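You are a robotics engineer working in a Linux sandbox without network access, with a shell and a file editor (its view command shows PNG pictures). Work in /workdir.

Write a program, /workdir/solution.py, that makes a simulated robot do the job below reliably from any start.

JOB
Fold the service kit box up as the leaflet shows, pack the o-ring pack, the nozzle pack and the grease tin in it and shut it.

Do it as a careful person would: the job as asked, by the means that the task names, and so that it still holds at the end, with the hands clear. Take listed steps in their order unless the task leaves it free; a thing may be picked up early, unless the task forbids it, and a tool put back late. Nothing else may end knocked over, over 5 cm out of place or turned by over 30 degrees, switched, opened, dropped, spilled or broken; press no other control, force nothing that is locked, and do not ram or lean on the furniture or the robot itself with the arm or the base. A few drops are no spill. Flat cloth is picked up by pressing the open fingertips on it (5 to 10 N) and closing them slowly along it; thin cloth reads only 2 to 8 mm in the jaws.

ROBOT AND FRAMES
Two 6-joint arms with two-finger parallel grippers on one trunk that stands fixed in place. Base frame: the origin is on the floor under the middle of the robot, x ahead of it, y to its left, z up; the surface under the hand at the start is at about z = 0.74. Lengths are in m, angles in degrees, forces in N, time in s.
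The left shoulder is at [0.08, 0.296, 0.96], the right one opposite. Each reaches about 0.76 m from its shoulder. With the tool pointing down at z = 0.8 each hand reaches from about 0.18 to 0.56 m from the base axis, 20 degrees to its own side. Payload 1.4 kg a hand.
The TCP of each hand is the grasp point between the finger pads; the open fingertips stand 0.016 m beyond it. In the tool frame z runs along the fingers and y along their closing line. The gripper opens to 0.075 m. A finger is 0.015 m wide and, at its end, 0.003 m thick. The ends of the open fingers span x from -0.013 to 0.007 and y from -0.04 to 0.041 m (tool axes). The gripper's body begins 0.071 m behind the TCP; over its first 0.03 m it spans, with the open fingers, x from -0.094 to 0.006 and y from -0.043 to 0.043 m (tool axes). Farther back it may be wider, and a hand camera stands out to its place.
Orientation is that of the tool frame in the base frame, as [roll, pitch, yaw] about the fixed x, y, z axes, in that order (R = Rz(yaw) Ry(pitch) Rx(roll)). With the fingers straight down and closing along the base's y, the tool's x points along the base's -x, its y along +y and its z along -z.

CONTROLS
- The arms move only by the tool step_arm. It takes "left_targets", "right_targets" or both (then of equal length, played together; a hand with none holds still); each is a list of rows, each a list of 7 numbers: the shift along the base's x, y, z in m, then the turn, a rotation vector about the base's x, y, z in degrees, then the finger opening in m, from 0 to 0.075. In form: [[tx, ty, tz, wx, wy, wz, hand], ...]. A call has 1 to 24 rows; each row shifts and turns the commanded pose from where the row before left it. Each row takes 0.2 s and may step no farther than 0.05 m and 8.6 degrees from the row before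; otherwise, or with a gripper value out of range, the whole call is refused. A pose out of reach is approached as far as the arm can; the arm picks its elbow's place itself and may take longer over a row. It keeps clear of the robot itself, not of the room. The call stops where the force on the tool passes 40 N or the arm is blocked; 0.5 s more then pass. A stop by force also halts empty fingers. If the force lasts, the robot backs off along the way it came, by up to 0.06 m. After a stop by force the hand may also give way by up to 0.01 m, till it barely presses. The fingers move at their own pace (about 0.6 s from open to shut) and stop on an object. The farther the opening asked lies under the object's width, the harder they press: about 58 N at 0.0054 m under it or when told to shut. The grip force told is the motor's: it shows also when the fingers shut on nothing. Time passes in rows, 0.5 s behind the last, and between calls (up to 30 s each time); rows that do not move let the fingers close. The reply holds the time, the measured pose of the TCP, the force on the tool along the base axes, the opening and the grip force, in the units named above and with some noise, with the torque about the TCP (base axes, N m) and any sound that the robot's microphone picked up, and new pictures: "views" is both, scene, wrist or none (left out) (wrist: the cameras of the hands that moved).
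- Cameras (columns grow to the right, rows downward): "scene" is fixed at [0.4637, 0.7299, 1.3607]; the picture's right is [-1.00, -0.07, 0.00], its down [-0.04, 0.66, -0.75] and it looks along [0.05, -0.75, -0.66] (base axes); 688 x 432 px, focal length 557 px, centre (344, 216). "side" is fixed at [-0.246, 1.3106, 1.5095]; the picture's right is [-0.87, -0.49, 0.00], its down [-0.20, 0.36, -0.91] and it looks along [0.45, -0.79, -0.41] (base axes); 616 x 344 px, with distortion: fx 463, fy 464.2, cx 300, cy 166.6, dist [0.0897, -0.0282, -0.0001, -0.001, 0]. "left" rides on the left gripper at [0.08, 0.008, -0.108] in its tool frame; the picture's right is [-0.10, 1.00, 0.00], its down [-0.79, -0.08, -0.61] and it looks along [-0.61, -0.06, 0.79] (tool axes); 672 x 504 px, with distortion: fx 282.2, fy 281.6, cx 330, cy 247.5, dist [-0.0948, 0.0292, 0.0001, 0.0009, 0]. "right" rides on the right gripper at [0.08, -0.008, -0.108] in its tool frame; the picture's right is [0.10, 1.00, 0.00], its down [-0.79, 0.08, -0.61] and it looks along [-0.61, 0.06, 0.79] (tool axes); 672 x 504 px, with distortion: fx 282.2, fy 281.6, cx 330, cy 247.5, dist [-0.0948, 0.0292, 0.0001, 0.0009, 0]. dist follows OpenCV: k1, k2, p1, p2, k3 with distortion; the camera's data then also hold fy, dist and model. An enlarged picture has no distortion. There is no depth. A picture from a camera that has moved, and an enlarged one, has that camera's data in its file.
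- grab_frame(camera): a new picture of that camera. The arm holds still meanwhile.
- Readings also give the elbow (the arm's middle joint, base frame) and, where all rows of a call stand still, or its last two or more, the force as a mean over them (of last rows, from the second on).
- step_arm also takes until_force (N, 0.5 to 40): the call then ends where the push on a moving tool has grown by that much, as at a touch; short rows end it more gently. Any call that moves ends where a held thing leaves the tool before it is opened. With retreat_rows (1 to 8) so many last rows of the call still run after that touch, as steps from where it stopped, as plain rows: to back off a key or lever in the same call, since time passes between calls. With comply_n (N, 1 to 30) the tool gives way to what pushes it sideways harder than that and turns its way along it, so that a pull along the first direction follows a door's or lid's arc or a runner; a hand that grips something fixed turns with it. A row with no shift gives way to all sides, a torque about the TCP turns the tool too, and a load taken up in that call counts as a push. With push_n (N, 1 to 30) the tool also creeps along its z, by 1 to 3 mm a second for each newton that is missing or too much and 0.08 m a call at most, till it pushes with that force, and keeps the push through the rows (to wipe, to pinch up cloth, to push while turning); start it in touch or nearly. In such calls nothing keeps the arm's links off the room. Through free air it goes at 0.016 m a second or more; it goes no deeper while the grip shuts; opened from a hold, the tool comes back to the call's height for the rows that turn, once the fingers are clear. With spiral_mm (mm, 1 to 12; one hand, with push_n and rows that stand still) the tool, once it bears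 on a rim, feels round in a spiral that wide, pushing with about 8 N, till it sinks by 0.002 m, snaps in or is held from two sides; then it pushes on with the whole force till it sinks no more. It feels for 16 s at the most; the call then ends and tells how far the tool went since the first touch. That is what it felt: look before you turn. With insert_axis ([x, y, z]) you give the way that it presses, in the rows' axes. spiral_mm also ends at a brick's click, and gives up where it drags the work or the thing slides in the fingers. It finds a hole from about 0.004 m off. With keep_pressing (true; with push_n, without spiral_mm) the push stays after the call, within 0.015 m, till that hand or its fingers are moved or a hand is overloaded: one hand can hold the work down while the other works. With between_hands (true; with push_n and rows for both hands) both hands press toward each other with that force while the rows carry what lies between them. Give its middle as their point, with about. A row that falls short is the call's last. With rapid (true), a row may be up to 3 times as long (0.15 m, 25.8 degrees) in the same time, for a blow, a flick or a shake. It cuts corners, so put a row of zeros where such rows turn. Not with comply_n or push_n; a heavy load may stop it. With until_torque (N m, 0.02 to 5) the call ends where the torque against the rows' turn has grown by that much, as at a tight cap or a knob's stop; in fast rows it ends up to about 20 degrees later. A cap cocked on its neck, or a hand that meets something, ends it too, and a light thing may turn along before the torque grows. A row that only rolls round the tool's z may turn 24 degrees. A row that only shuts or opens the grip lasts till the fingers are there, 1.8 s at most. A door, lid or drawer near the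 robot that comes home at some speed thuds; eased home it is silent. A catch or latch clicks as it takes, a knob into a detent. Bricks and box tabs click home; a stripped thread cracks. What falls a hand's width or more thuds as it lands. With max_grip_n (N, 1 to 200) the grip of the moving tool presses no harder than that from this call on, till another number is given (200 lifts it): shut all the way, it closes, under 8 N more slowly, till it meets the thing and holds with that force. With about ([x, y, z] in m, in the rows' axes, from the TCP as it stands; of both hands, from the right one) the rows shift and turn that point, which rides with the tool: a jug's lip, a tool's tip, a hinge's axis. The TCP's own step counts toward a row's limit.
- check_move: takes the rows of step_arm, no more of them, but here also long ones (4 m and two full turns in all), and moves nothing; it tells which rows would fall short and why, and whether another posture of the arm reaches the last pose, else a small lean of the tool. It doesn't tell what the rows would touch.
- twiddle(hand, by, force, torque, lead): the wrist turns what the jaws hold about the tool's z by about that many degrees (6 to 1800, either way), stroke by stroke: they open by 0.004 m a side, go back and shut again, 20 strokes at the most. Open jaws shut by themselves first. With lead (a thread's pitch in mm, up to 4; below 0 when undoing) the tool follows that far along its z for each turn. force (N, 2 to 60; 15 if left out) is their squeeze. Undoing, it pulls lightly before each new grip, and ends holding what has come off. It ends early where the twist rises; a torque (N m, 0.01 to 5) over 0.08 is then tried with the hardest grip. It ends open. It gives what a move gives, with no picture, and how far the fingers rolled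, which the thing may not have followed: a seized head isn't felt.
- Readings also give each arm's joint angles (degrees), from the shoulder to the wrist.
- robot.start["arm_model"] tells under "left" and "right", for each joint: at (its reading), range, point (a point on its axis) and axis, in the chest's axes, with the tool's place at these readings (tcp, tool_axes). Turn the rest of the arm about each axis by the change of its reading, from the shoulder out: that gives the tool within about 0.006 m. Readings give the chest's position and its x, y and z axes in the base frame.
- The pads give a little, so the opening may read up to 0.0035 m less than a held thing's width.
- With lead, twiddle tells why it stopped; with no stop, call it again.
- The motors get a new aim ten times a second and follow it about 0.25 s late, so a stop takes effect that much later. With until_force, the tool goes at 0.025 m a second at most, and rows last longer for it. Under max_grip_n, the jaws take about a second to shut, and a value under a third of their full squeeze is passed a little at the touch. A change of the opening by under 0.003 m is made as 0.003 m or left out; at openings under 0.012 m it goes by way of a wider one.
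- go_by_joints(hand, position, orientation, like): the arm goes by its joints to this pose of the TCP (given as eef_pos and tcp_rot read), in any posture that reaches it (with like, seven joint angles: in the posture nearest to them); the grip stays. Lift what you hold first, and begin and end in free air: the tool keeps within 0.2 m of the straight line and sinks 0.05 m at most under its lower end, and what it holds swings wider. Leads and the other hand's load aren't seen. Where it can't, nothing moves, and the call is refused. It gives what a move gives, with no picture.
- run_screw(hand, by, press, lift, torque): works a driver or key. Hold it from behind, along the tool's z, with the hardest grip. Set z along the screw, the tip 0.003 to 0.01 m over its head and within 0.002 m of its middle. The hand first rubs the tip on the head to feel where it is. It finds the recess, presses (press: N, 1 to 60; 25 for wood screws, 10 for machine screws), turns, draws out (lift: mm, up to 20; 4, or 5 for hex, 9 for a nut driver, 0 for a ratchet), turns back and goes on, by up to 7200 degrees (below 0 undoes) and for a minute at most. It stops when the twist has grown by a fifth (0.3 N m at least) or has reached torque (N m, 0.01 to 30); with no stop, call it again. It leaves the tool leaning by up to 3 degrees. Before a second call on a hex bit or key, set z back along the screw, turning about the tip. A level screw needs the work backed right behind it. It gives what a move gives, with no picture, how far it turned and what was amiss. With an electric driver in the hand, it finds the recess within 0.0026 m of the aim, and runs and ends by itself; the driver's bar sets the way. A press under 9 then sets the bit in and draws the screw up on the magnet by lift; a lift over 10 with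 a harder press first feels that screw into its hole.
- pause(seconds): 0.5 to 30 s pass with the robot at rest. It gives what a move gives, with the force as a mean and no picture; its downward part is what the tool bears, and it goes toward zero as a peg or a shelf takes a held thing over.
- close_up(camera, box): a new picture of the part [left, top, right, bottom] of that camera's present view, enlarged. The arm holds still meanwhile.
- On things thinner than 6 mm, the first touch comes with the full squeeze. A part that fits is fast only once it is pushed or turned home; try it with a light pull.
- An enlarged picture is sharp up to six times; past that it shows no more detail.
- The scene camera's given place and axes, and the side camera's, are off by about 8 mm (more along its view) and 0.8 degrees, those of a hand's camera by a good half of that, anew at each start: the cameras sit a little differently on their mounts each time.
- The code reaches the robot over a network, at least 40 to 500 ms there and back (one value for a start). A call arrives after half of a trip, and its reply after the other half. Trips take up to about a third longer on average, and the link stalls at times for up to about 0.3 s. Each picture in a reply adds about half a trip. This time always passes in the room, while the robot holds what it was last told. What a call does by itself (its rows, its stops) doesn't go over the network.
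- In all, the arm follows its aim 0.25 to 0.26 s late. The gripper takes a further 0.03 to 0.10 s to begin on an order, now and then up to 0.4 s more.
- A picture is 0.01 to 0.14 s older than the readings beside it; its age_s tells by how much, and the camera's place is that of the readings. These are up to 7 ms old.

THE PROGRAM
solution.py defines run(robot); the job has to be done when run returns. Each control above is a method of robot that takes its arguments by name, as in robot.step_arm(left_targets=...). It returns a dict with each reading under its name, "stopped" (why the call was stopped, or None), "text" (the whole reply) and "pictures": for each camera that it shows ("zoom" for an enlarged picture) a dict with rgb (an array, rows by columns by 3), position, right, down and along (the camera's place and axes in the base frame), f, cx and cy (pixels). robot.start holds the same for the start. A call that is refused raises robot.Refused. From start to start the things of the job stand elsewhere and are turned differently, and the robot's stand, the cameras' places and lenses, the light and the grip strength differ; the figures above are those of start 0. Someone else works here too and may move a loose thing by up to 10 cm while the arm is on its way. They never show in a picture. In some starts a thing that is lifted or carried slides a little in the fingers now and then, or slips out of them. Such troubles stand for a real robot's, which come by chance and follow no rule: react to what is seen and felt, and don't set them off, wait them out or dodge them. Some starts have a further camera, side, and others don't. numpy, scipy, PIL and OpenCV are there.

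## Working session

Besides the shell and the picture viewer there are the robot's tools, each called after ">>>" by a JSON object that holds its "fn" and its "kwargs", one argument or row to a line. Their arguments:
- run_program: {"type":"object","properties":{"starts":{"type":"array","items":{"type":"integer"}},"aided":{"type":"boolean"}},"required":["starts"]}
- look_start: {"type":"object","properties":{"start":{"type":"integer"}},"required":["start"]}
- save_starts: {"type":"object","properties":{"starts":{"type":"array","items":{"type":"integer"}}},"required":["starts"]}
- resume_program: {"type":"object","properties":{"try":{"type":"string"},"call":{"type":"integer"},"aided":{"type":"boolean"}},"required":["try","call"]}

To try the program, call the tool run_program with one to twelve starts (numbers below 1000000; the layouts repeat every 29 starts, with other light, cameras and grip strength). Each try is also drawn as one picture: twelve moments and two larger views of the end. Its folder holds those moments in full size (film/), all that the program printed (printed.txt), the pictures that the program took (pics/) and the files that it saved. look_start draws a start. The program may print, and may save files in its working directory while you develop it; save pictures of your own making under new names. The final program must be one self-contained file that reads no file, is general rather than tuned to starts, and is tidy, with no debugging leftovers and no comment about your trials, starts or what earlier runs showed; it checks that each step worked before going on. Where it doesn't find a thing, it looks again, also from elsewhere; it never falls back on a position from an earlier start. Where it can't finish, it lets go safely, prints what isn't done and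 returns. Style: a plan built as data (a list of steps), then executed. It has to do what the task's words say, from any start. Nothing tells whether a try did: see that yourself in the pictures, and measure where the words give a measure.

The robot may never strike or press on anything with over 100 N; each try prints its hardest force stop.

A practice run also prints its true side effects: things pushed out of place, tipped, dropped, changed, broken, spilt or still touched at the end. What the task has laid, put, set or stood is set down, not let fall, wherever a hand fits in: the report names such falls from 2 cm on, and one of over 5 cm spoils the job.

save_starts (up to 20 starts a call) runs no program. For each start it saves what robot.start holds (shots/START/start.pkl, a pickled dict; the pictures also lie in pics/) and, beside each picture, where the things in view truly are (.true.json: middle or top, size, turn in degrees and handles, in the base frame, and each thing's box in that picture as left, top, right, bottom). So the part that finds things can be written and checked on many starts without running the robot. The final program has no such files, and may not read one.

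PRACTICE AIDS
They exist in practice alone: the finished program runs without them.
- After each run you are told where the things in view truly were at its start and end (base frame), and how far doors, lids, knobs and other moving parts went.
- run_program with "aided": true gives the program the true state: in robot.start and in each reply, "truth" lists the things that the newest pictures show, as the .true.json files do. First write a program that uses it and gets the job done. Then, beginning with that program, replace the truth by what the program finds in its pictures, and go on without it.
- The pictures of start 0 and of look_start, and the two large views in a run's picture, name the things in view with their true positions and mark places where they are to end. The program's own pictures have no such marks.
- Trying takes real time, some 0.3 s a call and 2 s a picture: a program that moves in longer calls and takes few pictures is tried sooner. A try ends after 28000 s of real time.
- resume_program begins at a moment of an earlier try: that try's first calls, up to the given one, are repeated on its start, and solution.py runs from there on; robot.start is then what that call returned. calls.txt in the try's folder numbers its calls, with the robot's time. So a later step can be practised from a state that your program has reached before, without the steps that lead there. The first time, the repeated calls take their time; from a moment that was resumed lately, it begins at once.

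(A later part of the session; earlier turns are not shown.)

```bash
cd /workdir; cat src/vision.py src/motion.py src/body.py
```

```text
# ---------------------------------------------------------------- seeing the card

class View:
    """A picture with its camera."""

    def __init__(self, picture, T=None):
        self.rgb = picture["rgb"]
        self.f = np.array([picture["f"], picture.get("fy", picture["f"])])
        self.c = np.array([picture["cx"], picture["cy"]])
        self.dist = np.array(picture.get("dist", np.zeros(5)), float)
        axes = np.array([picture["right"], picture["down"], picture["along"]]).T
        self.told = pose(Rotation.from_matrix(axes).as_matrix(), picture["position"])
        self.T = self.told if T is None else T
        self.size = np.array(self.rgb.shape[1::-1])
        self.white = cv2.GaussianBlur(self.rgb.min(2).astype(np.float32) / 255, (0, 0), .6)
        self.hidden = np.zeros(self.rgb.shape[:2], np.uint8)

    def project(self, points, T=None):
        """Pixels of points; those behind the camera land far outside the picture."""
        p = apply(inv(self.T if T is None else T), points)
        x = p[..., :2] / np.maximum(p[..., 2:], 1e-3)
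        r2 = np.minimum((x ** 2).sum(-1, keepdims=True), 3)
        k1, k2, p1, p2, _ = self.dist
        skew = 2 * x[..., :1] * x[..., 1:] * [p1, p2] + (r2 + 2 * x ** 2) * [p2, p1]
        return (x * (1 + k1 * r2 + k2 * r2 ** 2) + skew) * self.f + self.c - .5

    def rays(self, pixels):
        K = np.array([[self.f[0], 0, self.c[0] - .5], [0, self.f[1], self.c[1] - .5], [0, 0, 1]])
        x = cv2.undistortPointsIter(np.asarray(pixels, float).reshape(-1, 1, 2), K, self.dist, None, None,
                                    (cv2.TERM_CRITERIA_COUNT, 20, 0))[:, 0]
        return np.c_[x, np.ones(len(x))] @ self.T[:3, :3].T

    def on_level(self, pixels, z):
        d = self.rays(pixels)
        return self.T[:3, 3] + d * ((z - self.T[2, 3]) / np.minimum(d[:, 2:], -1e-3))

    def sample(self, image, pixels):
        p = np.asarray(pixels, np.float32)
        return map_coordinates(image, [p[..., 1], p[..., 0]], order=1, mode="nearest")

    def from_above(self, image, xs, ys, z):
        """An image of this view laid on a level grid; what is out of sight is not a number."""
        u = self.project(np.stack(np.broadcast_arrays(xs[:, None], ys[None, :], z), -1)).astype(np.float32)
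        return cv2.remap(image, u[..., 0], u[..., 1], cv2.INTER_LINEAR, borderValue=np.nan)

    def shows(self, pixels, margin=2):
        inside = ((pixels >= margin) & (pixels < self.size - 1 - margin)).all(-1)
        u = np.clip(np.round(pixels), 0, self.size - 1).astype(int)
        return inside & (self.hidden[u[..., 1], u[..., 0]] == 0)


# ---------------------------------------------------------------- moving the arms

DOWN = np.diag([-1., 1., -1.])
TIP = np.array([0, 0, .016])
OPEN = 0.075


def read_pose(reply, hand):
    R = Rotation.from_euler("xyz", reply[hand + "_tcp_rot"], degrees=True).as_matrix()
    return pose(R, reply[hand + "_eef_pos"])


class Unreachable(Exception):
    pass


class Arm:
    """One arm: its readings, their calibration, and the lead that its soft joints need."""

    FRICTION = np.radians([.43, .45, 1., 1.05, 1.1, .95])
    FRICTION_PER_LOAD = np.radians([0, .16, 0, 0, 0, 0])
    SAG = np.radians([0, -.25, -.15, 0, 0, 0])
    STIFFNESS = np.array([80., 80, 80, 10, 10, 10])
    MOST_LEAD = np.radians(9)
    BACKLASH = np.radians([.13, .1, .04, .06, .07, .08])

    def __init__(self, start, hand):
        self.hand = hand
        self.chain = Chain(start, hand)
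        self.q = self.chain.q0
        self.side = np.zeros(6)
        self.push = np.zeros(3)
        self.aim = read_pose(start, hand)
        self.grip = start[hand + "_opening"]
        self.read(start)
        self.told_mount = inv(self.aim) @ View(start["pictures"][hand]).told
        self.mount = self.told_mount
        self.offsets = np.zeros(6)
        self.base = np.eye(4)
        self.flange = np.eye(4)

    def read(self, reply):
        self.q = self.chain.ik(read_pose(reply, self.hand), self.q)[0]
        self.opening = reply[self.hand + "_opening"]
        self.force = np.array(reply[self.hand + "_contact_force"])

    def true_pose(self, q, side=0):
        return self.base @ self.chain.fk(q + self.offsets - side * self.BACKLASH) @ self.flange

    @property
    def T(self):
        return self.true_pose(self.q, self.side)

    @property
    def camera(self):
        return self.T @ self.mount

    def joints_for(self, T, q, margin=4):
        q, error = self.chain.ik(inv(self.base) @ T @ inv(self.flange), q + self.offsets)
        q = q - self.offsets
        room = np.degrees(np.minimum(q - self.chain.limits[:, 0], self.chain.limits[:, 1] - q))
        if error > 3e-4 or room.min() < margin:
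            raise Unreachable(f"{self.hand} hand at {T[:3, 3].round(3)}, joints {np.degrees(q).round()}")
        return q

    def shoulder_load(self, q):
        T, P, A = self.chain.frames(q)
        masses = zip((1, .9, .6, .6), ((P[1] + P[2]) / 2, (P[2] + P[3]) / 2, (P[4] + P[5]) / 2, apply(T, [-.044, 0, -.1])))
        return abs(sum(np.cross(p - P[1], [0, 0, -9.8 * m]) @ A[1] for m, p in masses))

    def lead(self, q, side):
        return side * (self.FRICTION + self.FRICTION_PER_LOAD * self.shoulder_load(q)) + self.SAG

    def aims_along(self, ways):
        """The commanded poses that make the tool follow these waypoints, and the last sides."""
        q, side, aims = self.q, self.side.copy(), []
        turned = q - side * self.BACKLASH
        for way in ways:
            q = self.joints_for(way.T, q)
            step = q - turned
            moving = np.abs(step) > np.radians(.06)
            side = np.where(step * side > 0, side, np.where(moving, np.sign(step), side))
            turned = np.where(step * side > 0, q, turned)
            extra = self.chain.jacobian(q)[1][:3].T @ way.push / self.STIFFNESS
            extra /= max(np.abs(extra).max() / self.MOST_LEAD, 1)
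            side = np.where(~moving & (np.abs(extra) > np.radians(.15)), np.sign(extra), side)
            aims.append(self.chain.fk(q + side * self.BACKLASH + self.lead(q, side) + extra))
        return aims, side

    def steps_along(self, ways, speed):
        steps = [Way(self.T, self.grip, self.push)]
        for way in ways:
            steps += steps[-1].steps_to(way, speed)
        return steps[1:]

    def rows_along(self, steps):
        """The rows of step_arm for these steps, and the state that they leave the arm in.

        The fingers answer sooner than the arm, so they get their orders a row later.
        """
        aims, side = self.aims_along(steps)
        rows, last = [], self.aim
        openings = [self.grip] + [float(np.clip(way.opening, 0, OPEN)) for way in steps]
        for aim, opening in zip(aims + aims[-1:], openings):
            d = difference(last, aim)
            n = int(max(np.linalg.norm(d[:3]) / .048, np.degrees(np.linalg.norm(d[3:])) / 8.4)) + 1
            rows += [[*map(float, d[:3] / n), *map(float, np.degrees(d[3:] / n)), opening]] * n
            last = aim
        return rows, (last, side, rows[-1][6], steps[-1].push)


class Way:
    """A waypoint: true pose of the tool, finger opening, and the push that it is to give."""

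    def __init__(self, T, opening=None, push=(0, 0, 0)):
        self.T, self.opening, self.push = T, opening, np.array(push, float)

    def moved(self, shift, push=(0, 0, 0)):
        return Way(pose(self.T[:3, :3], self.T[:3, 3] + shift), self.opening, push)

    def steps_to(self, other, speed):
        """Waypoints a row apart up to the other, the fingertips going straight."""
        tip = pose(None, TIP)
        d = difference(self.T @ tip, other.T @ tip)
        turn = np.linalg.norm(d[3:])
        opening = self.opening if other.opening is None else other.opening
        n = int(max(max(np.linalg.norm(d[:3]), .1 * turn) / (speed * .2), turn / .11,
                    np.linalg.norm(other.push - self.push) / 4)) + 1
        return [Way(shifted(self.T @ tip, d * t) @ inv(tip), self.opening + t * (opening - self.opening),
                    self.push + t * (other.push - self.push)) for t in np.arange(1, n + 1) / n]


class Rig:
    """Both arms and the calls to the robot."""

    def __init__(self, robot):
        self.robot = robot
        self.reply = robot.start
        self.arms = {hand: Arm(robot.start, hand) for hand in HANDS}
        self.fixed = {name: View(p) for name, p in robot.start["pictures"].items() if name not in HANDS}

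    def take(self, reply):
        self.reply = reply
        for arm in self.arms.values():
            arm.read(reply)
        return reply

    def move(self, paths, speed=.1, **options):
        """Take hands through lists of waypoints, together. Tells whether they got through.

        Card that slides out from between open fingers ends a call too; the move then goes on.
        """
        paths = {hand: self.arms[hand].steps_along(ways, speed) for hand, ways in paths.items()}
        while True:
            plans = {hand: self.arms[hand].rows_along(ways) for hand, ways in paths.items()}
            count = max(len(rows) for rows, _ in plans.values())
            count += count > 4
            rows = {hand + "_targets": rows + [[0] * 6 + rows[-1][6:]] * (count - len(rows)) for hand, (rows, _) in plans.items()}
            for k in range(0, count, 24):
                reply = self.take(self.robot.step_arm(**{name: part[k:k + 24] for name, part in rows.items()}, **options))
                if reply["stopped"]:
                    break
            else:
                for hand, (_, end) in plans.items():
                    arm = self.arms[hand]
                    arm.aim, arm.side, arm.grip, arm.push = end
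                return True
            for hand in paths:
                arm = self.arms[hand]
                arm.aim, arm.side, arm.push = read_pose(reply, hand), np.zeros(6), np.zeros(3)
            if "left the tool" not in reply["stopped"] or all(self.arms[hand].grip == 0 for hand in paths):
                return False
            row = k + int(re.search(r"row (\d+)", reply["text"]).group(1))
            paths = {hand: ways[min(row, len(ways)) - 1:] for hand, ways in paths.items()}

    def go(self, hand, *ways, speed=.1, **options):
        return self.move({hand: ways}, speed, **options)

    def reach(self, hand, *ways, speed=.1, within=.0012):
        """Go through free air and correct what the joints' friction leaves at the end."""
        self.go(hand, *ways, speed=speed)
        for _ in range(4):
            if np.linalg.norm(apply(self.arms[hand].T, TIP) - apply(ways[-1].T, TIP)) < within:
                break
            self.go(hand, ways[-1])

    def follow(self, hand, ways, speed=.04, within=.0015, most=(6, 6, 10)):
        """Go through waypoints against a load, pushing harder where the tool falls behind."""
        arm, more = self.arms[hand], np.zeros(3)
        for way in ways:
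            for _ in range(3):
                self.go(hand, Way(way.T, way.opening, way.push + more), speed=speed)
                error = apply(way.T, TIP) - apply(arm.T, TIP)
                J = arm.chain.jacobian(arm.q)[1][:3]
                more = np.clip(more + .7 * np.linalg.solve(J / arm.STIFFNESS @ J.T, error), np.negative(most), most)
                if np.linalg.norm(error) < within:
                    break

    def reset(self, hand, T):
        """Command a pose outright, so that the aim is known again."""
        arm = self.arms[hand]
        arm.aim, arm.side, arm.push = arm.chain.fk(arm.joints_for(T, arm.q)), np.zeros(6), np.zeros(3)
        self.take(self.robot.go_by_joints(
            hand=hand, position=arm.aim[:3, 3].tolist(), like=self.reply[hand + "_joint angles"],
            orientation=Rotation.from_matrix(arm.aim[:3, :3]).as_euler("xyz", degrees=True).tolist()))

    def grip(self, hand, opening, **options):
        self.arms[hand].grip = opening
        return self.take(self.robot.step_arm(**{hand + "_targets": [[0] * 6 + [float(opening)]] * 2}, **options))


# ---------------------------------------------------------------- the shape of the arms

def block(x, y, z):
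    return np.array(np.meshgrid(x, y, z)).reshape(3, -1).T / 1000


def ball(centre, radius):
    d = np.array([v for v in block(*[(-1, 0, 1)] * 3) if v.any()])
    return centre + radius * d / np.linalg.norm(d, axis=1, keepdims=True)


FINGER_SECTIONS = [(16, -4.3, 2.2), (0, -15, 4.5), (-15, -29, 8), (-31, -48, 15), (-50, -80, 22)]


def hand_parts(opening):
    """Convex pieces of a hand in its tool frame, each as its corners."""
    parts = [block((-94, 7), (-50, 50), (-71, -101)), block((-75, -13), (-31, 31), (-101, -190)),
             block((-14, 90), (-16, 16), (-112, -128)), block((76, 108), (-24, 24), (-108, -138))]
    for s in (1, -1):
        y = s * opening * 500
        sections = [block((x, 7), (y, y + s * thick), z) for z, x, thick in FINGER_SECTIONS]
        parts += [np.vstack(pair) for pair in zip(sections, sections[1:])]
        parts.append(block((-94, 8), (y - s * 3, y + s * 23), (-50, -71)))
    return parts


def arm_parts(arm):
    """Convex pieces of a whole arm in the base frame."""
    _, P, A = arm.chain.frames(arm.q + arm.offsets)
    P = apply(arm.base, P)
    links = [(P[1], .05, P[2], .055), (P[2], .055, P[3], .045), (P[3], .048, P[4], .042), (P[4], .042, P[5], .036)]
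    return [apply(arm.T, part) for part in hand_parts(arm.opening)] + [
        np.vstack([ball(a, r), ball(b, t)]) for a, r, b, t in links]


def silhouette(view, parts, margin):
    """Mask of the pixels that convex pieces cover."""
    mask = np.zeros(view.rgb.shape[:2], np.uint8)
    for part in parts:
        a, b = np.triu_indices(len(part), 1)
        if apply(inv(view.T), part)[:, 2].min() < .05:
            part = np.vstack([part[a] + t * (part[b] - part[a]) for t in np.linspace(0, 1, 9)])
        p = apply(inv(view.T), part)
        ahead = (p[:, 2] > .01) & (np.hypot(p[:, 0], p[:, 1]) < 2.5 * p[:, 2])
        if ahead.sum() > 2:
            cv2.fillConvexPoly(mask, cv2.convexHull(view.project(part[ahead]).round().astype(np.int32)), 1)
    return cv2.dilate(mask, np.ones((2 * margin + 1,) * 2, np.uint8))
```

```bash
cd /workdir; cat src/track.py
```

```text
# ---------------------------------------------------------------- fitting the card to pictures

def card_edges(spacing=3.):
    """Points along the panels' edges: panel, panel beyond its crease (or -1), crease, place on
    the flat blank, direction and outward normal."""
    names = list(PANELS)
    outlines = [(name, PANELS[name][3]) for name in HINGES] + [("floor", SLOT), ("floor", mirrored(SLOT))]
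    found = []
    for name, outline in outlines:
        creases = [other for other in HINGES if other == name or PANELS[other][0] == name]
        for a, b in zip(np.array(outline, float), np.roll(outline, -1, 0)):
            length = np.linalg.norm(b - a)
            along = (b - a) / length
            on = [c for c in creases if abs(along @ PANELS[c][2]) > .99 and
                  abs((a - PANELS[c][1]) @ [along[1], -along[0]]) < 1.6]
            beyond = names.index(PANELS[name][0] if on[0] == name else on[0]) if on else -1
            for s in np.linspace(1.5, length - 1.5, int(length / spacing) + 1) if length > 5 else ():
                found.append((names.index(name), beyond, HINGES.index(on[0]) if on else 0,
                              *(a + s * along) / 1000, *along, -along[1], along[0]))
    found = np.array(found)
    return *found[:, :3].T.astype(int), *[np.c_[found[:, k:k + 2], np.zeros(len(found))] for k in (3, 5, 7)]


def carried_by(name):
    return [] if name == "floor" else [name] + carried_by(PANELS[name][0])


def half_planes(outline):
    hull = cv2.convexHull(np.float32(outline) / 1000, clockwise=False)[:, 0].astype(float)
    d = np.roll(hull, -1, 0) - hull
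    normals = np.c_[d[:, 1], -d[:, 0]] / np.linalg.norm(d, axis=1, keepdims=True)
    return normals, (normals * hull).sum(1)


EDGE_PANEL, EDGE_BEYOND, EDGE_CREASE, EDGE_POINT, EDGE_ALONG, EDGE_OUT = card_edges()
CARRIED = np.array([[hinge in carried_by(name) for hinge in HINGES] for name in PANELS])
HULLS = [half_planes(PANELS[name][3]) for name in PANELS]


def in_line(frames, eye, points, own):
    """Which points have a panel other than their own before them, and which behind them."""
    before, behind = np.zeros((2, len(points)), bool)
    distance = np.linalg.norm(points - eye, axis=1)
    for k, (F, (normals, bounds)) in enumerate(zip(frames, HULLS)):
        e, p = apply(inv(F), eye), apply(inv(F), points)
        for level in (0, CARD):
            t = (level - e[2]) / np.where(np.abs(p[:, 2] - e[2]) < 1e-9, 1e-9, p[:, 2] - e[2])
            hit = (t > 0) & (own != k) & ((e[:2] + t[:, None] * (p[:, :2] - e[:2])) @ normals.T < bounds + .0003).all(1)
            before |= hit & ((1 - t) * distance > .002)
            behind |= hit & ((t - 1) * distance > .005)
    return before, behind


def visible_edges(view, box, among=True):
    """Edge points where the camera sees white card end: index, place, pixel, outward normal there.

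    These are cut edges whose dark face shows, and cuts and folds that stand against the room.
    """
    frames = np.array([F for F in map(box.frames().get, PANELS)])
    eye = view.T[:3, 3]
    inner = np.array([apply(inv(F), eye)[2] > CARD / 2 for F in frames])
    folded = np.array([box.angles[name] > 40 for name in HINGES])
    k = np.flatnonzero(among & ((EDGE_BEYOND < 0) | folded[EDGE_CREASE] & ~inner[EDGE_PANEL] & inner[EDGE_BEYOND]))
    panel = EDGE_PANEL[k]
    P, along, out = (np.einsum("nij,nj->ni", frames[panel, :3, :3], v) for v in (
        EDGE_POINT[k] + np.outer(inner[panel], [0, 0, CARD]), EDGE_ALONG[k], EDGE_OUT[k]))
    P += frames[panel, :3, 3]
    u = view.project(P)
    t = view.project(P + 1e-4 * along) - u
    n = np.c_[-t[:, 1], t[:, 0]] / (np.linalg.norm(t, axis=1, keepdims=True) + 1e-12)
    across = ((view.project(P + 1e-4 * out) - u) * n).sum(1)
    n *= np.sign(across)[:, None]
    depth = np.maximum((P - eye) @ view.T[:3, 2], 1e-3)
    slant = np.abs(across) * 1e4 * depth / view.f[0]
    dark = (EDGE_BEYOND[k] < 0) & (((eye - P) * out).sum(1) * CARD * view.f[0] / depth ** 2 > .8)
    before, behind = in_line(frames, eye, P, panel)
    good = view.shows(u) & (depth > .03) & (slant > .12) & ~before & (dark | ~behind)
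    return k[good], P[good], u[good], n[good]


def find_edges(view, u, n, radius):
    """Where white card ends along each normal: offset in pixels and strength."""
    s = np.arange(-radius - 1, radius + 1.01, .5)
    line = u[:, None] + n[:, None] * s[None, :, None]
    white = view.sample(view.white, line)
    fall = (white[:, :-2] - white[:, 2:]) / (white[:, :-2] + .25) * view.shows(line[:, 1:-1], 0)
    s = s[1:-1]
    j = np.clip((np.minimum(fall, .2 + .2 * fall) * np.exp(-(s / radius) ** 2)).argmax(1), 1, len(s) - 2)
    rows = np.arange(len(j))
    drop = white[:, :-2] - white[:, 2:]
    for _ in range(2):
        j = np.clip(j + np.sign(drop[rows, j + 1] - drop[rows, j - 1]).astype(int) *
                    (np.maximum(drop[rows, j + 1], drop[rows, j - 1]) > drop[rows, j]), 1, len(s) - 2)
    a, b, c = drop[rows, j - 1], drop[rows, j], drop[rows, j + 1]
    return s[j] + .25 * np.clip((a - c) / np.minimum(a - 2 * b + c, -1e-6), -2, 2), fall[rows, j]


def twisted(T, d, centre):
    R = rotvec(d[3:])
    return pose(R, centre + d[:3] - R @ centre) @ T


def fit_card(views, box, place, bends, cameras, radii, among=True):
    """Fit the card, and the cameras, to the edges in the views.

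    place, bends and cameras are the spreads of the box's pose, of its creases and of each
    camera's pose; radii are the search widths of the rounds, in metres.
    """
    centre = box.T[:3, 3].copy()
    spread = np.r_[place, np.radians([bends.get(name, 0) for name in HINGES]), np.ravel(cameras)] + 1e-7
    x = np.zeros(len(spread))
    first, starts = box, [view.T for view in views]
    for radius in radii:
        found = []
        for view in views:
            k, P, u, n = visible_edges(view, box, among)
            reach = float(np.clip(radius * view.f[0] / np.linalg.norm(centre - view.T[:3, 3]), 1.5, 45))
            offset, strength = find_edges(view, u, n, reach)
            local = np.einsum("nij,nj->ni", np.array([inv(F) for F in map(box.frames().get, PANELS)])[EDGE_PANEL[k]],
                              np.c_[P, np.ones(len(P))])
            good = strength > .06
            found.append((EDGE_PANEL[k][good], local[good], (u + n * offset[:, None])[good], n[good], reach))
        for _ in range(3):
            frames = box.frames()
            stack = np.array([frames[name] for name in PANELS])
            pivots = np.array([apply(frames[name], hinge_line(name)[0]) for name in HINGES])
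            axes = np.array([frames[name][:3, :3] @ hinge_line(name)[1] for name in HINGES])
            H, g = np.diag(spread ** -2.), x / spread ** 2
            for i, (view, (panel, local, target, n, reach)) in enumerate(zip(views, found)):
                P = np.einsum("nij,nj->ni", stack[panel], local)[:, :3]
                u = view.project(P)
                r = ((u - target) * n).sum(1)
                G = np.stack([((view.project(P + e) - u) * n).sum(1) / 1e-5 for e in np.eye(3) * 1e-5], 1)
                J = np.zeros((len(P), len(x)))
                J[:, :6] = np.c_[G, np.cross(P - centre, G)]
                J[:, 6:20] = np.einsum("nhi,ni->nh", np.cross(axes, P[:, None] - pivots), G) * CARRIED[panel]
                J[:, 20 + 6 * i:26 + 6 * i] = -J[:, :6]
                scale = max(.5, reach / 4)
                w = 1 / (1 + (r / scale) ** 2) ** 2 / (2.5 * scale) ** 2
                H += J.T @ (J * w[:, None])
                g += J.T @ (w * r)
            x -= np.linalg.solve(H, g)
            box = Box(twisted(first.T, x[:6], centre),
                      {name: first.angles[name] + np.degrees(x[6 + j]) for j, name in enumerate(HINGES)})
            for i, view in enumerate(views):
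                view.T = twisted(starts[i], x[20 + 6 * i:26 + 6 * i], centre)
    box.spread = np.sqrt(np.diag(np.linalg.inv(H)))
    return box


def agreement(views, box, among=True, within=.0015):
    """For each edge point in sight, whether the picture has an edge there."""
    found = []
    for view in views:
        _, _, u, n = visible_edges(view, box, among)
        reach = max(within * view.f[0] / np.linalg.norm(box.T[:3, 3] - view.T[:3, 3]), 1)
        offset, strength = find_edges(view, u, n, 1.5 * reach)
        found.append((strength > .06) & (np.abs(offset) < reach))
    return np.concatenate(found)


def share(hits):
    return hits.sum() / (len(hits) + 4)


def edges_carried_by(creases):
    """Which edge points move with any of these creases."""
    return CARRIED[:, [HINGES.index(name) for name in creases]].any(1)[EDGE_PANEL]


def scan_crease(views, box, crease, angles, among=True):
    """The card with a crease at that of the angles which the pictures bear out best."""
    among = edges_carried_by([crease]) & among

    def score(angle):
        hits = agreement(views, box.bent({crease: angle}), among, .0025)
        return 2 * hits.sum() - len(hits) - .05 * abs(angle - box.angles[crease])

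    return box.bent({crease: max(angles, key=score)})


def search_card(views, box, reach, turn, among=True, cell=.004):
    """The card, shifted by up to reach and turned by up to turn to where its outline stands out best."""
    n, m = int(reach / cell), int(.32 / cell)
    turns = np.arange(-turn, turn + .1, 2)
    grid = np.arange(-n - m, n + m + 1) * cell
    centre = box.T[:3, 3]
    total = np.zeros((len(turns), 2 * n + 1, 2 * n + 1), np.float32)
    for view in views:
        whole = copy.copy(view)
        whole.shows = lambda pixels: np.ones(len(pixels), bool)
        _, P, u, normal = (v[::4] for v in visible_edges(whole, box, among))
        light = np.where(view.hidden, np.nan, np.log(view.white + .1)).astype(np.float32)
        step = normal * .005 * view.f[0] / np.linalg.norm(P - view.T[:3, 3], axis=1, keepdims=True)
        levels = np.round((P[:, 2] - TABLE - CARD) / .015) * .015 + TABLE + CARD
        for z in np.unique(levels):
            image = view.from_above(light, centre[0] + grid, centre[1] + grid, z)
            here = (levels == z) & (np.abs(u - view.c) < 1.6 * view.f).all(1)
            if here.any():
                pairs = np.stack([view.on_level(u[here] + s * step[here], z) - centre for s in (-1, 1)], 1)
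                for sheet, angle in zip(total, turns):
                    for (i, j), (k, l) in np.clip(np.round((pairs @ rz(angle).T)[..., :2] / cell).astype(int) + m, 0, 2 * m):
                        fall = image[i:i + 2 * n + 1, j:j + 2 * n + 1] - image[k:k + 2 * n + 1, l:l + 2 * n + 1]
                        sheet += np.where(np.isnan(fall), 0, np.clip(fall, -.4, .4) - .1)
    a, i, j = np.unravel_index(total.argmax(), total.shape)
    return Box(twisted(box.T, np.array([(i - n) * cell, (j - n) * cell, 0, 0, 0, np.radians(turns[a])]), centre), box.angles)


# ---------------------------------------------------------------- calibration

TIP_MARK = np.array([.0065, .0012, .012])


def tip_marks(opening):
    return np.array([TIP_MARK * [1, s, 1] + [0, s * opening / 2, 0] for s in (1, -1)])


def fingertips_in(view, mount, opening):
    """Pixels of the two fingertips in an enlarged picture of the hand's own camera."""
    red = cv2.GaussianBlur(view.rgb[..., 0].astype(np.float32), (0, 0), 1)
    rows, columns = np.indices(red.shape)
    found = []
    for mark in tip_marks(opening):
        u = view.project(mark, mount)
        mm = view.f[0] * .001 / np.linalg.norm(mark - mount[:3, 3])
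        near = np.hypot(columns - u[0], rows - u[1]) < 18 * mm
        dark = np.percentile(red[near], 4)
        light = np.percentile(red[near & (red > dark + 40)], 25) if (red[near] > dark + 40).any() else dark
        count, labels, stats, _ = cv2.connectedComponentsWithStats((near & (red < (dark + light) / 2)).astype(np.uint8))
        if count < 2:
            return None
        y, x = np.nonzero(labels == 1 + stats[1:, cv2.CC_STAT_AREA].argmax())
        end = y < y.min() + 2.5 * mm
        if np.ptp(x[end]) > 7 * mm or np.hypot(x[end].mean() - u[0], y.min() - u[1]) > 15 * mm:
            return None
        found.append([x[end].mean(), y[end].mean()])
    return np.array(found)


def calibrate(arms, looks, tips, places):
    """Fit each arm's joint offsets, base and camera mount to its views of the blank.

    looks: per hand, (joints, sides, number of the blank's place, camera pose in the box frame);
    tips: per hand, (view, opening, pixels). Gives the blank's places and the misfit of each look.
    """
    spread = np.r_[np.radians([1.5] * 6), [.006] * 3, np.radians([.8] * 3), [.004] * 3, np.radians([.4] * 3),
                   [.001] * 3, np.radians([.2] * 3)]
    shoulder = {hand: arm.chain.points[1] for hand, arm in arms.items()}
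    first = 3 * len(places)

    def misfits(x):
        moved = [twisted(T, np.array([dx, dy, 0, 0, 0, turn]) * .05, T[:3, 3])
                 for T, (dx, dy, turn) in zip(places, x[:first].reshape(-1, 3) * [1, 1, 4])]
        seen, pixels = [], []
        for (hand, arm), p in zip(arms.items(), x[first:].reshape(len(arms), -1) * spread):
            arm.offsets = p[:6]
            arm.base = twisted(np.eye(4), p[6:12], shoulder[hand])
            arm.mount = arm.told_mount @ shifted(np.eye(4), p[12:18])
            arm.flange = shifted(np.eye(4), p[18:])
            for q, side, place, camera in looks[hand]:
                d = difference(arm.true_pose(q, side), moved[place] @ camera @ inv(arm.mount))
                seen.append(d / np.repeat([.0005, .002], 3) / max(np.linalg.norm(camera[:3, 3]) / .25, 1) ** 2)
            for view, opening, found in tips[hand]:
                pixels.append((view.project(tip_marks(opening), arm.mount) - found).ravel() / (view.f[0] * .001))
        return moved, np.array(seen), np.ravel(pixels)

    def residuals(x, soft):
        _, seen, pixels = misfits(x)
        return np.r_[(seen / (1 + (seen / soft) ** 2) ** .25).ravel(), pixels, x]

    x = np.zeros(first + len(arms) * len(spread))
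    for soft in (30, 3):
        x = least_squares(residuals, x, x_scale="jac", max_nfev=6, args=(soft,)).x
    moved, seen, _ = misfits(x)
    return moved, np.linalg.norm(seen[:, :3], axis=1) * .0005
```

```bash
cd /workdir; cat src/work.py
```

```text
# ---------------------------------------------------------------- folding

PARK = {hand: pose(DOWN, [.27, .33 * s, .95]) for hand, s in SIGN.items()}
ENDS = {"front": -1, "back": 1}
UP = np.array([0, 0, 1.])


def leaning(roll=0, pitch=0, yaw=0):
    """Tool axes: fingers down, then pointing to the left by roll and ahead by pitch."""
    return rx(roll) @ ry(-pitch) @ rz(yaw) @ DOWN


class Folder:
    """The moves that fold the card. Places are in mm on the flat blank or in the box frame."""

    def __init__(self, rig, box):
        self.rig, self.arms, self.box = rig, rig.arms, box

    @property
    def frame(self):
        """The box frame, turned by quarters so that it runs with the base's axes."""
        return self.box.T @ pose(rz(-90 * round(yaw_of(self.box.T) / 90)))

    def way(self, R, point, opening, finger=0, push=(0, 0, 0), frame=None):
        """Waypoint with one fingertip (finger = 1 or -1 along the tool's y) or their middle at a point."""
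        frame = self.frame if frame is None else frame
        tip = TIP + [0, finger * opening / 2, 0]
        return Way(frame @ pose(R, np.divide(point, 1000) - R @ tip), opening, self.frame[:3, :3] @ push)

    def tip(self, hand, finger=0):
        arm = self.arms[hand]
        return apply(inv(self.frame) @ arm.T, TIP + [0, finger * arm.opening / 2, 0]) * 1000

    def wait(self, seconds):
        self.rig.take(self.rig.robot.pause(seconds=seconds))

    def rise(self, hand, height):
        """Waypoints that take a hand straight up till its fingertips are that high above the table."""
        arm = self.arms[hand]
        here = Way(arm.T, arm.grip)
        return [here, here.moved(UP * max(TABLE + height - apply(arm.T, TIP)[2], 0))]

    def approach(self, hand, way, height=.075, within=.0012):
        """Go over the box to a waypoint, and down to it."""
        above = way.moved(UP * max(TABLE + height - apply(way.T, TIP)[2], 0))
        self.rig.go(hand, *self.rise(hand, height), above, speed=.2)
        self.rig.reach(hand, way, speed=.08, within=within)

    def park(self, hand):
        self.rig.go(hand, *self.rise(hand, .09), Way(PARK[hand], OPEN), speed=.2)

    def hold(self, hand, x, y, lean=30, force=18, opening=.07):
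        """Pin the card to the table with both fingertips, one behind the other."""
        R = leaning(-SIGN[hand] * lean, 0, -SIGN[hand] * 90)
        touch = 3 + 6.5 * sind(lean)
        self.approach(hand, self.way(R, (x, y, touch + 9), opening), within=.002)
        self.rig.go(hand, self.way(R, (x, y, touch - 2), opening), self.way(R, (x, y, touch), opening, push=-force * UP), speed=.02)

    def pin(self, hand, x, y, lean=25, force=18, top=3):
        """Pin the card to the table with the shut fingers."""
        R = leaning(-SIGN[hand] * lean, 5)
        self.approach(hand, self.way(R, (x, y, top + 10), 0.), within=.002)
        self.rig.go(hand, self.way(R, (x, y, top - 1), 0.),
                    self.way(R, (x, y, top + 1), 0., push=force * np.array([0, -.18 * SIGN[hand], -1])), speed=.02)

    def carry(self, hand, target, lift=.006):
        """Take the box, which this hand grips, to another place on the table."""
        arm, middle = self.arms[hand], pose(None, (.058, 0, 0))
        grip = inv(self.box.T @ middle) @ arm.T
        d = difference(self.box.T @ middle, target @ middle)
        ways = [Way(shifted(self.box.T @ middle, d * t) @ grip, arm.grip) for t in np.linspace(0, 1, 10)]
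        self.rig.go(hand, *[way.moved(UP * lift) for way in ways], ways[-1], speed=.08)
        self.box.T = arm.T @ inv(middle @ grip)
        self.box.T = pose(rz(yaw_of(self.box.T)), (*self.box.T[:2, 3], TABLE))

    def let_go(self, hand):
        self.rig.go(hand, *self.rise(hand, .02), speed=.04)

    # The sides. A flap that lies flat gives a finger no way under it. So it is pinned, and the
    # rest of the blank is tilted about its crease, after which it stands up a little.

    def lift_edge(self, hand, hinge, span, push, top=50, opening=.06, rolls=(-6, 16)):
        """Lift an edge on this hand's side with a fingertip, about a crease that is pinned."""
        s = SIGN[hand]

        def on_edge(angle, push, out=0, up=0):
            R = leaning(s * np.interp(angle, (0, top), rolls), .25 * angle)
            point = (0, s * (hinge + span * cosd(angle) + out), span * sind(angle) + up)
            return self.way(R, point, opening, s, (0, -s * push * cosd(angle), -push * sind(angle) - 2 * (angle + up == 0)))

        self.approach(hand, on_edge(0, 0, 5, 8))
        self.rig.go(hand, on_edge(0, 0, 5, .1), on_edge(0, 0, 5), on_edge(0, 1), on_edge(0, push), speed=.02)
        self.say('in', hand, s)
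        self.rig.go(hand, *[on_edge(a, push) for a in np.linspace(0, top, 11)[1:]], speed=.07)
        self.say('top',hand,s)
        self.wait(8)
        self.rig.go(hand, *[on_edge(a, .6 * push) for a in np.linspace(top, 15, 8)[1:]], on_edge(10, 0), on_edge(10, 0, 15, 1), speed=.07)

    def flap_frame(self, hand, flap, angles, still="floor"):
        """Frame on a flap's crease that runs with the base's axes if the flap lies flat on this hand's side."""
        point, axis = hinge_line(flap)
        x = SIGN[hand] * axis
        return self.box.bent(angles, still).frames()[flap] @ pose(np.c_[x, np.cross(UP, x), UP], point)

    def on_flap(self, hand, flap, angles, radius, pitch=0, opening=0., press=0, still="floor", along=0, push=(0, 0, 0)):
        """Waypoint in line with a flap, the card being bent to these angles."""
        s = SIGN[hand]
        return self.way(leaning(-s * 90, pitch), (along, s * radius, 0), opening, 0, push - press * UP,
                        self.flap_frame(hand, flap, angles, still))

    def on_side(self, hand, *args, **more):
        return self.on_flap(hand, hand + " side", *args, **more)

    def swing_side(self, hand, start, end, radius, pitch, press=0):
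        angles = np.linspace(start, end, int(abs(end - start) / 9) + 2)[1:]
        return self.rig.go(hand, *[self.on_side(hand, {hand + " side": a}, radius, pitch, 0., press) for a in angles], speed=.08)

    def take_flap(self, hand, flap, width, crease):
        """Slide a finger under a flap that stands up a little on a crease, and grip it."""
        s, opening = SIGN[hand], .014
        slope = max(38, self.box.angles[crease])
        R = leaning(s * (slope - 90))
        edge = apply(inv(self.frame) @ self.flap_frame(hand, flap, {}), (0, s * width / 1000, 0)) * 1000 - [0, 0, 1.5]
        depth = min((edge[2] + 1.5 - 4) / sind(slope) + 2, 20)
        under = edge + R[:, 2] * depth
        under[2] = max(under[2] - 2, 4)
        self.approach(hand, self.way(R, (0, edge[1] + s * 8, under[2]), opening, s))
        self.rig.go(hand, self.way(R, under, opening, s), speed=.02)
        self.rig.go(hand, self.on_flap(hand, flap, {crease: slope}, width - depth, 0, opening), speed=.03)
        self.rig.grip(hand, 0.)
        self.box.angles[crease] = slope
        return width - depth

    def take_side(self, hand):
        """Grip a side that stands up a little and raise it."""
        side = hand + " side"
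        radius = self.take_flap(hand, side, 45.3, side)
        self.swing_side(hand, self.box.angles[side], 105, radius, 0, 2)
        self.swing_side(hand, 105, 50, radius, 0)
        self.box.angles[side] = 50
        return radius

    def tilt_by_side(self, hand, radius):
        """Tilt the blank by the side that this hand grips, while the other side is pinned."""
        far = OTHER[hand] + " side"
        up = [self.on_side(hand, {far: a, hand + " side": 50 - .4 * a}, radius, 0, still=far) for a in range(0, 57, 7)]
        self.rig.go(hand, *up[1:], speed=.08)
        self.say('top',hand)
        self.wait(8)
        self.rig.go(hand, *up[:1:-1], speed=.08)
        self.let_go(OTHER[hand])
        self.rig.go(hand, up[0], speed=.08)

    def set_side(self, hand):
        """Bend a raised side well over, so that it springs back to upright."""
        side, radius, pitch = hand + " side", 22, 33
        angle = self.box.angles[side]
        self.rig.grip(hand, .016)
        self.rig.reach(hand, self.on_side(hand, {}, radius, pitch, .016))
        self.rig.grip(hand, 0.)
        self.swing_side(hand, angle, 141, radius, pitch, 3)
        self.wait(20)
        self.swing_side(hand, 141, 83, radius, pitch)
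        self.box.angles[side] = 83
        self.rig.grip(hand, .02)
        self.rig.go(hand, self.on_side(hand, {}, 60, pitch, .02))

    # The ears. A fresh crease is stiffer than the side's folded one, so it is first bent in the
    # grip; then the ear is swept round and pinched toward the side.

    def crease_ear(self, hand, end):
        s, e, ear = SIGN[hand], ENDS[end], f"{hand} {end} ear"

        def on_ear(angle, side, opening=0., height=26):
            frame = self.box.bent({ear: angle, hand + " side": side}).frames()[ear]
            return self.way(leaning(-s * 90, 13 * e), (e * 98, s * (86.5 + height), 1.5), opening, frame=frame)

        angle, side = self.box.angles[ear], self.box.angles[hand + " side"]
        self.approach(hand, on_ear(angle, side, .024), within=.002)
        self.rig.grip(hand, 0.)
        self.rig.go(hand, *[on_ear(a, 88) for a in np.linspace(angle, 68, 8)[1:]], on_ear(55, 88), on_ear(42, 86), speed=.08)
        self.rig.grip(hand, .02)
        self.box.angles[ear] = 32

    def set_ear(self, hand, end, over):
        s, e, ear = SIGN[hand], ENDS[end], f"{hand} {end} ear"
        hinge = np.array([e * 65.7, s * 86.5])
        finger = np.array([(x, -s * y, z - 16) for z, flare, thick in FINGER_SECTIONS for x in (flare, 6.5) for y in (0, thick)])
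        finger = np.vstack([np.linspace(a, b, 8) for a, b in zip(finger, finger[4:])])

        def behind(angle, push=0, clear=0):
            def by(angles, values):
                return np.interp(angle, angles, values)

            R = leaning(0, 12 if e > 0 else by((50, 100), (-13, 0)))
            along, ahead = np.array([e * cosd(angle), -s * sind(angle)]), np.array([-e * sind(angle), -s * cosd(angle)])
            corners = finger @ R.T
            front = (corners[corners[:, 2] < 16, :2] @ ahead).max()
            point = hinge + along * by((90, 130), (40, 33 + 3 * e)) - ahead * (1.5 + front + clear)
            gap = by((70, 105), (104, 88.5)) - s * point[1]
            return self.way(R, (*point, 27), gap / 1000, -s, (*ahead * push * by((40, 70, 100, 130), (0, 1, 1, 0)), 0))

        angle = self.box.angles[ear]
        self.approach(hand, behind(angle, clear=12), within=.002)
        self.rig.go(hand, *[behind(a, 1) for a in np.linspace(angle, over, 13)], speed=.04)
        self.wait(15)
        self.say("pinched", hand, -s)
        self.rig.go(hand, *[behind(a) for a in np.linspace(over, 78, 9)[1:]], speed=.05)
        self.box.angles[ear] = 92

    # The front, with the box turned so that it lies to the left.

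    def roll_front(self, over=112):
        """Raise the front wall, grip its flap right down to the upper crease and bend that."""
        radius = self.take_flap("left", "inner wall", 42.9, "front wall")
        angles = np.linspace(self.box.angles["front wall"], 85, 7)[1:]
        self.rig.go("left", *[self.on_flap("left", "inner wall", {"front wall": a}, radius, 0, 0., 1) for a in angles], speed=.06)

        def on_top(angle, press=0, opening=0.):
            return self.on_flap("left", "wall top", {"front wall": max(85 - angle, 3), "wall top": angle}, 2.5, 0, opening, press)

        self.rig.grip("left", .014)
        self.rig.reach("left", on_top(0, 0, .014), speed=.04)
        self.rig.grip("left", 0.)
        self.rig.go("left", *[on_top(a, min(a / 4, 5)) for a in np.linspace(0, 82, 11)[1:]], speed=.05)
        self.park("right")
        self.rig.go("left", *[on_top(a, 5) for a in np.linspace(82, over, 6)[1:]], speed=.05)
        self.wait(15)
        self.rig.go("left", *[on_top(a, 2) for a in np.linspace(over, 70, 7)[1:]], speed=.06)
        self.rig.grip("left", .03)
        self.rig.go("left", *self.rise("left", .09))
        self.box.angles |= {"front wall": 12, "wall top": 62}

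    def lock_front(self):
        """Fold the inner wall down over the ears and pinch its tabs into the floor's slots."""
        self.raise_front()
        self.rig.go("left", self.over_front(48), speed=.03)
        self.rig.follow("left", [self.over_front(a) for a in (55, 70, 85, 95, 105, 115, 130, 145, 160, 172)], .03)
        self.rig.grip("left", .023)
        self.rig.go("left", self.way(leaning(), (0, 71, 8), .023, 1, -UP), speed=.02)
        self.rig.grip("left", 0.)
        self.rig.grip("left", .03)
        self.box.angles |= {"front wall": 89, "wall top": 83, "inner wall": 96}

    def behind_front(self, angle, push=0, out=0):
        """The outer finger under or behind the front wall, the inner one high over the flap."""
        R = leaning(np.interp(angle, (40, 85), (-40, -50)))
        along, outward = np.array([0, cosd(angle), sind(angle)]), np.array([0, sind(angle), -cosd(angle)])
        face = np.array([0, 69.1, 1.5]) + 1.5 * outward
        corner = face + 47 * along
        point = face + 39 * along if angle > 50 else corner + R[:, 2] * min(10.5, (corner[2] - 4) / sind(50))
        return self.way(R, point + [0, out, 0], OPEN, 1, -push * outward)

    def raise_front(self):
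        """Wedge the outer finger under the front wall and push it upright."""
        angle = self.box.angles["front wall"]
        self.approach("left", self.behind_front(angle, out=12))
        self.rig.go("left", *[self.behind_front(a, min(3.5, (a - angle) / 6)) for a in np.linspace(angle, 88, 13)], speed=.05)

    def over_front(self, angle, front=89):
        """The outer finger behind the upright front wall, the inner one on the inner wall."""
        top = min(angle, 90)
        frames = self.box.bent({"front wall": front, "wall top": top, "inner wall": angle - top}).frames()
        inner = apply(inv(self.frame) @ frames["inner wall"], (-.152, 0, 0)) * 1000
        height = min(inner[2], 40)
        across = np.array([0, 70.6 + height * cosd(front), height]) - inner
        R = leaning(np.degrees(np.arctan2(across[2], across[1])))
        push = 0, np.interp(angle, (60, 95), (-3.5, -.5)), -np.interp(angle, (60, 90, 105, 180), (0, 4, 8, 6))
        return self.way(R, inner, np.linalg.norm(across) / 1000, -1, push)

    # The lid, which lies to the right.

    def on_front(self, opening=0., tip=0):
        """Waypoint astride the finished front wall, the box being tipped over its foot."""
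        return self.way(leaning(), (0, 65.6, 24), opening, frame=self.tipping(tip) @ self.frame)

    def tipping(self, angle):
        return turn_about(self.box.at(-70.6, 0, 0), -self.box.T[:3, 1], np.radians(angle))

    def on_wing(self, side, angle, back, opening=0., out=0, tip=0, push=0):
        """Waypoint that takes a wing by its end, the fingers pointing along its crease."""
        s, wing = SIGN[side], side + " wing"
        frames = self.box.bent({wing: angle, "back wall": back}).frames()
        R = rz(s * 10) @ np.array([[0, 0, -1], [-s, 0, 0], [0, s, 0]])
        way = self.way(R, (209 + out, s * 110, 1.5), opening, frame=self.tipping(tip) @ frames[wing])
        way.push = push * frames["lid"][:3, :3] @ (1, 0, 1)
        return way

    def take_wing(self, side, angle, tip=0):
        back, now = self.box.angles["back wall"], self.box.angles[side + " wing"]
        lag = apply(self.on_wing(side, now, back, tip=tip).T, TIP) - apply(self.on_wing(side, angle, back, tip=tip).T, TIP)
        self.approach("right", self.on_wing(side, angle + 14, back, .04, 42, tip).moved(lag), .12, .004)
        self.rig.reach("right", self.on_wing(side, angle, back, .04, 0, tip).moved(lag), within=.002)
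        self.say('at', 'right')
        self.rig.grip("right", 0.)

    def raise_back(self):
        """Tip the box till a finger fits under a wing, and hold the lid up while the box goes down."""
        self.rig.go("left", *[self.on_front(tip=a) for a in (7, 14, 20)])
        self.take_wing("left", 18, 20)
        steps = np.linspace(0, 1, 9)[1:]
        self.rig.move({"left": [self.on_front(tip=20 - 20 * t) for t in steps],
                       "right": [self.on_wing("left", 18, 32 * t, tip=20 - 20 * t, push=2) for t in steps]})
        self.box.angles["back wall"] = 32

    def set_wing(self, side, start, high, over=150):
        """Twist the gripped wing well over, while the back wall goes up to high."""
        back = self.box.angles["back wall"]
        angles = np.linspace(start, over, 14)
        self.rig.go("right", *[self.on_wing(side, a, np.interp(a, (start, 90, over), (back, 48, high)), push=2.5) for a in angles])
        self.say('over', 'right')
        self.wait(15)
        self.rig.go("right", *[self.on_wing(side, a, b) for a, b in np.linspace((over, high), (88, 38), 7)[1:]])
        self.rig.grip("right", .03)
        self.rig.go("right", self.on_wing(side, 88, 38, .03, 85))
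        self.box.angles |= {side + " wing": 88, "back wall": 38}

    def bend_tuck(self, over=105):
        """Take the tuck and lower the lid under it, which bends its crease."""
        back = self.box.angles["back wall"]

        def on_tuck(angle, opening=0., radius=20):
            angles = {"tuck": angle, "back wall": np.interp(angle, (0, 30, over), (back, back - 5, 22))}
            return self.on_flap("right", "tuck", angles, radius, 27, opening)

        angle = self.box.angles["tuck"]
        self.approach("right", on_tuck(angle, .04, 55), .12, .004)
        self.rig.reach("right", on_tuck(angle, .04), within=.002)
        self.say('at', 'right')
        self.rig.grip("right", 0.)
        self.rig.go("right", *[on_tuck(a) for a in np.linspace(angle, over, 10)[1:]])
        self.say('over', 'right')
        self.wait(10)
        self.rig.go("right", *[self.on_flap("right", "tuck", {"tuck": a, "back wall": b}, 20, 27)
                               for a, b in np.linspace((over, 22), (60, back), 6)[1:]])
        self.rig.grip("right", .03)
        self.box.angles["tuck"] = 60
        self.rig.go("right", self.on_flap("right", "tuck", {}, 55, 27, .03))

    def on_lid(self, lid, back=90, push=0, clear=6, press=0):
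        """The inner fingertip on the outside of the lid, the outer one over its crease."""
        F = inv(self.frame) @ self.box.bent({"lid": lid, "back wall": back}).frames()["lid"]
        R = leaning(min(np.interp(back, (35, 60), (76, 68)), 180 - lid - back - clear), 5)
        force = push * (F[:3, 2] + .3 * F[:3, 0] * (lid > 0)) + press * np.array([0, .25, -1])
        return self.way(R, apply(F, (.19, 0, 0)) * 1000, np.interp(back, (35, 70), (.03, .071)), 1, force)

    def lower_lid(self):
        """Push the back wall upright and the lid down till its wings are in, and hold it there."""
        lid, back = self.box.angles["lid"], self.box.angles["back wall"]
        start = self.on_lid(lid, back - 5)
        self.approach("right", start.moved(-.075 * start.T[:3, 2]), .12, .004)
        self.rig.go("right", start, self.on_lid(lid, back))
        self.rig.go("right", *[self.on_lid(lid, b, 1.7) for b in np.linspace(back, 90, 8)[1:]], speed=.08)
        self.say('upright', 'right', 1)
        for a in (20, 38, 48, 58):
            self.rig.follow("right", [self.on_lid(a, 90, 2.8)], .05, .003, (3, 3, 3))
            self.say(f'lid{a}', 'right', 1)
        self.rig.go("right", self.on_lid(60, 90, 2, 0), self.on_lid(60, 90, 0, -2, 15), speed=.03)
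        self.say('pressed', 'right', -1)
        self.box.angles |= {"lid": 62, "back wall": 90}

    def on_tuck(self, angle, lid, out=0):
        """The left hand's shut fingers on the outside of the tuck."""
        F = inv(self.frame) @ self.box.bent({"tuck": angle, "lid": lid}).frames()["tuck"]
        push = .15 * max(angle - self.box.angles["tuck"], 0)
        return self.way(leaning(-45, 5), apply(F, (.2706, 0, -.001 - out / 1000)) * 1000, 0., 0, push * F[:3, 2])

    def tuck_in(self):
        angle, lid = self.box.angles["tuck"], self.box.angles["lid"]
        here = Way(self.arms["left"].T, 0.)
        self.rig.go("left", here, here.moved(-.04 * here.T[:3, 2]), self.on_tuck(angle, lid, 25), self.on_tuck(angle, lid, 5))
        self.say('near', 'left')
        for a, b in ((angle + 12, lid + 2), (88, 66), (102, 68), (103, 74)):
            self.rig.follow("left", [self.on_tuck(a, b)], .03, .002, (3, 5, 5))
            self.say(f'tuck{a} {b} want{apply(inv(self.frame)@self.on_tuck(a,b).T,TIP)*1000}', 'left')
        self.rig.go("right", *[self.on_lid(a, 90, 0, -1, 15) for a in (66, 72, 78, 83)], speed=.04)
        self.say('down', 'right', 1)
        self.rig.go("left", Way(self.arms["left"].T, 0.), self.on_tuck(90, 74, 30))
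        self.rig.go("right", self.on_lid(90, 90, 0, 0, 12), self.on_lid(90, 90, 0, 5, 12), speed=.04)
        self.say('shut', 'right', 1)
```

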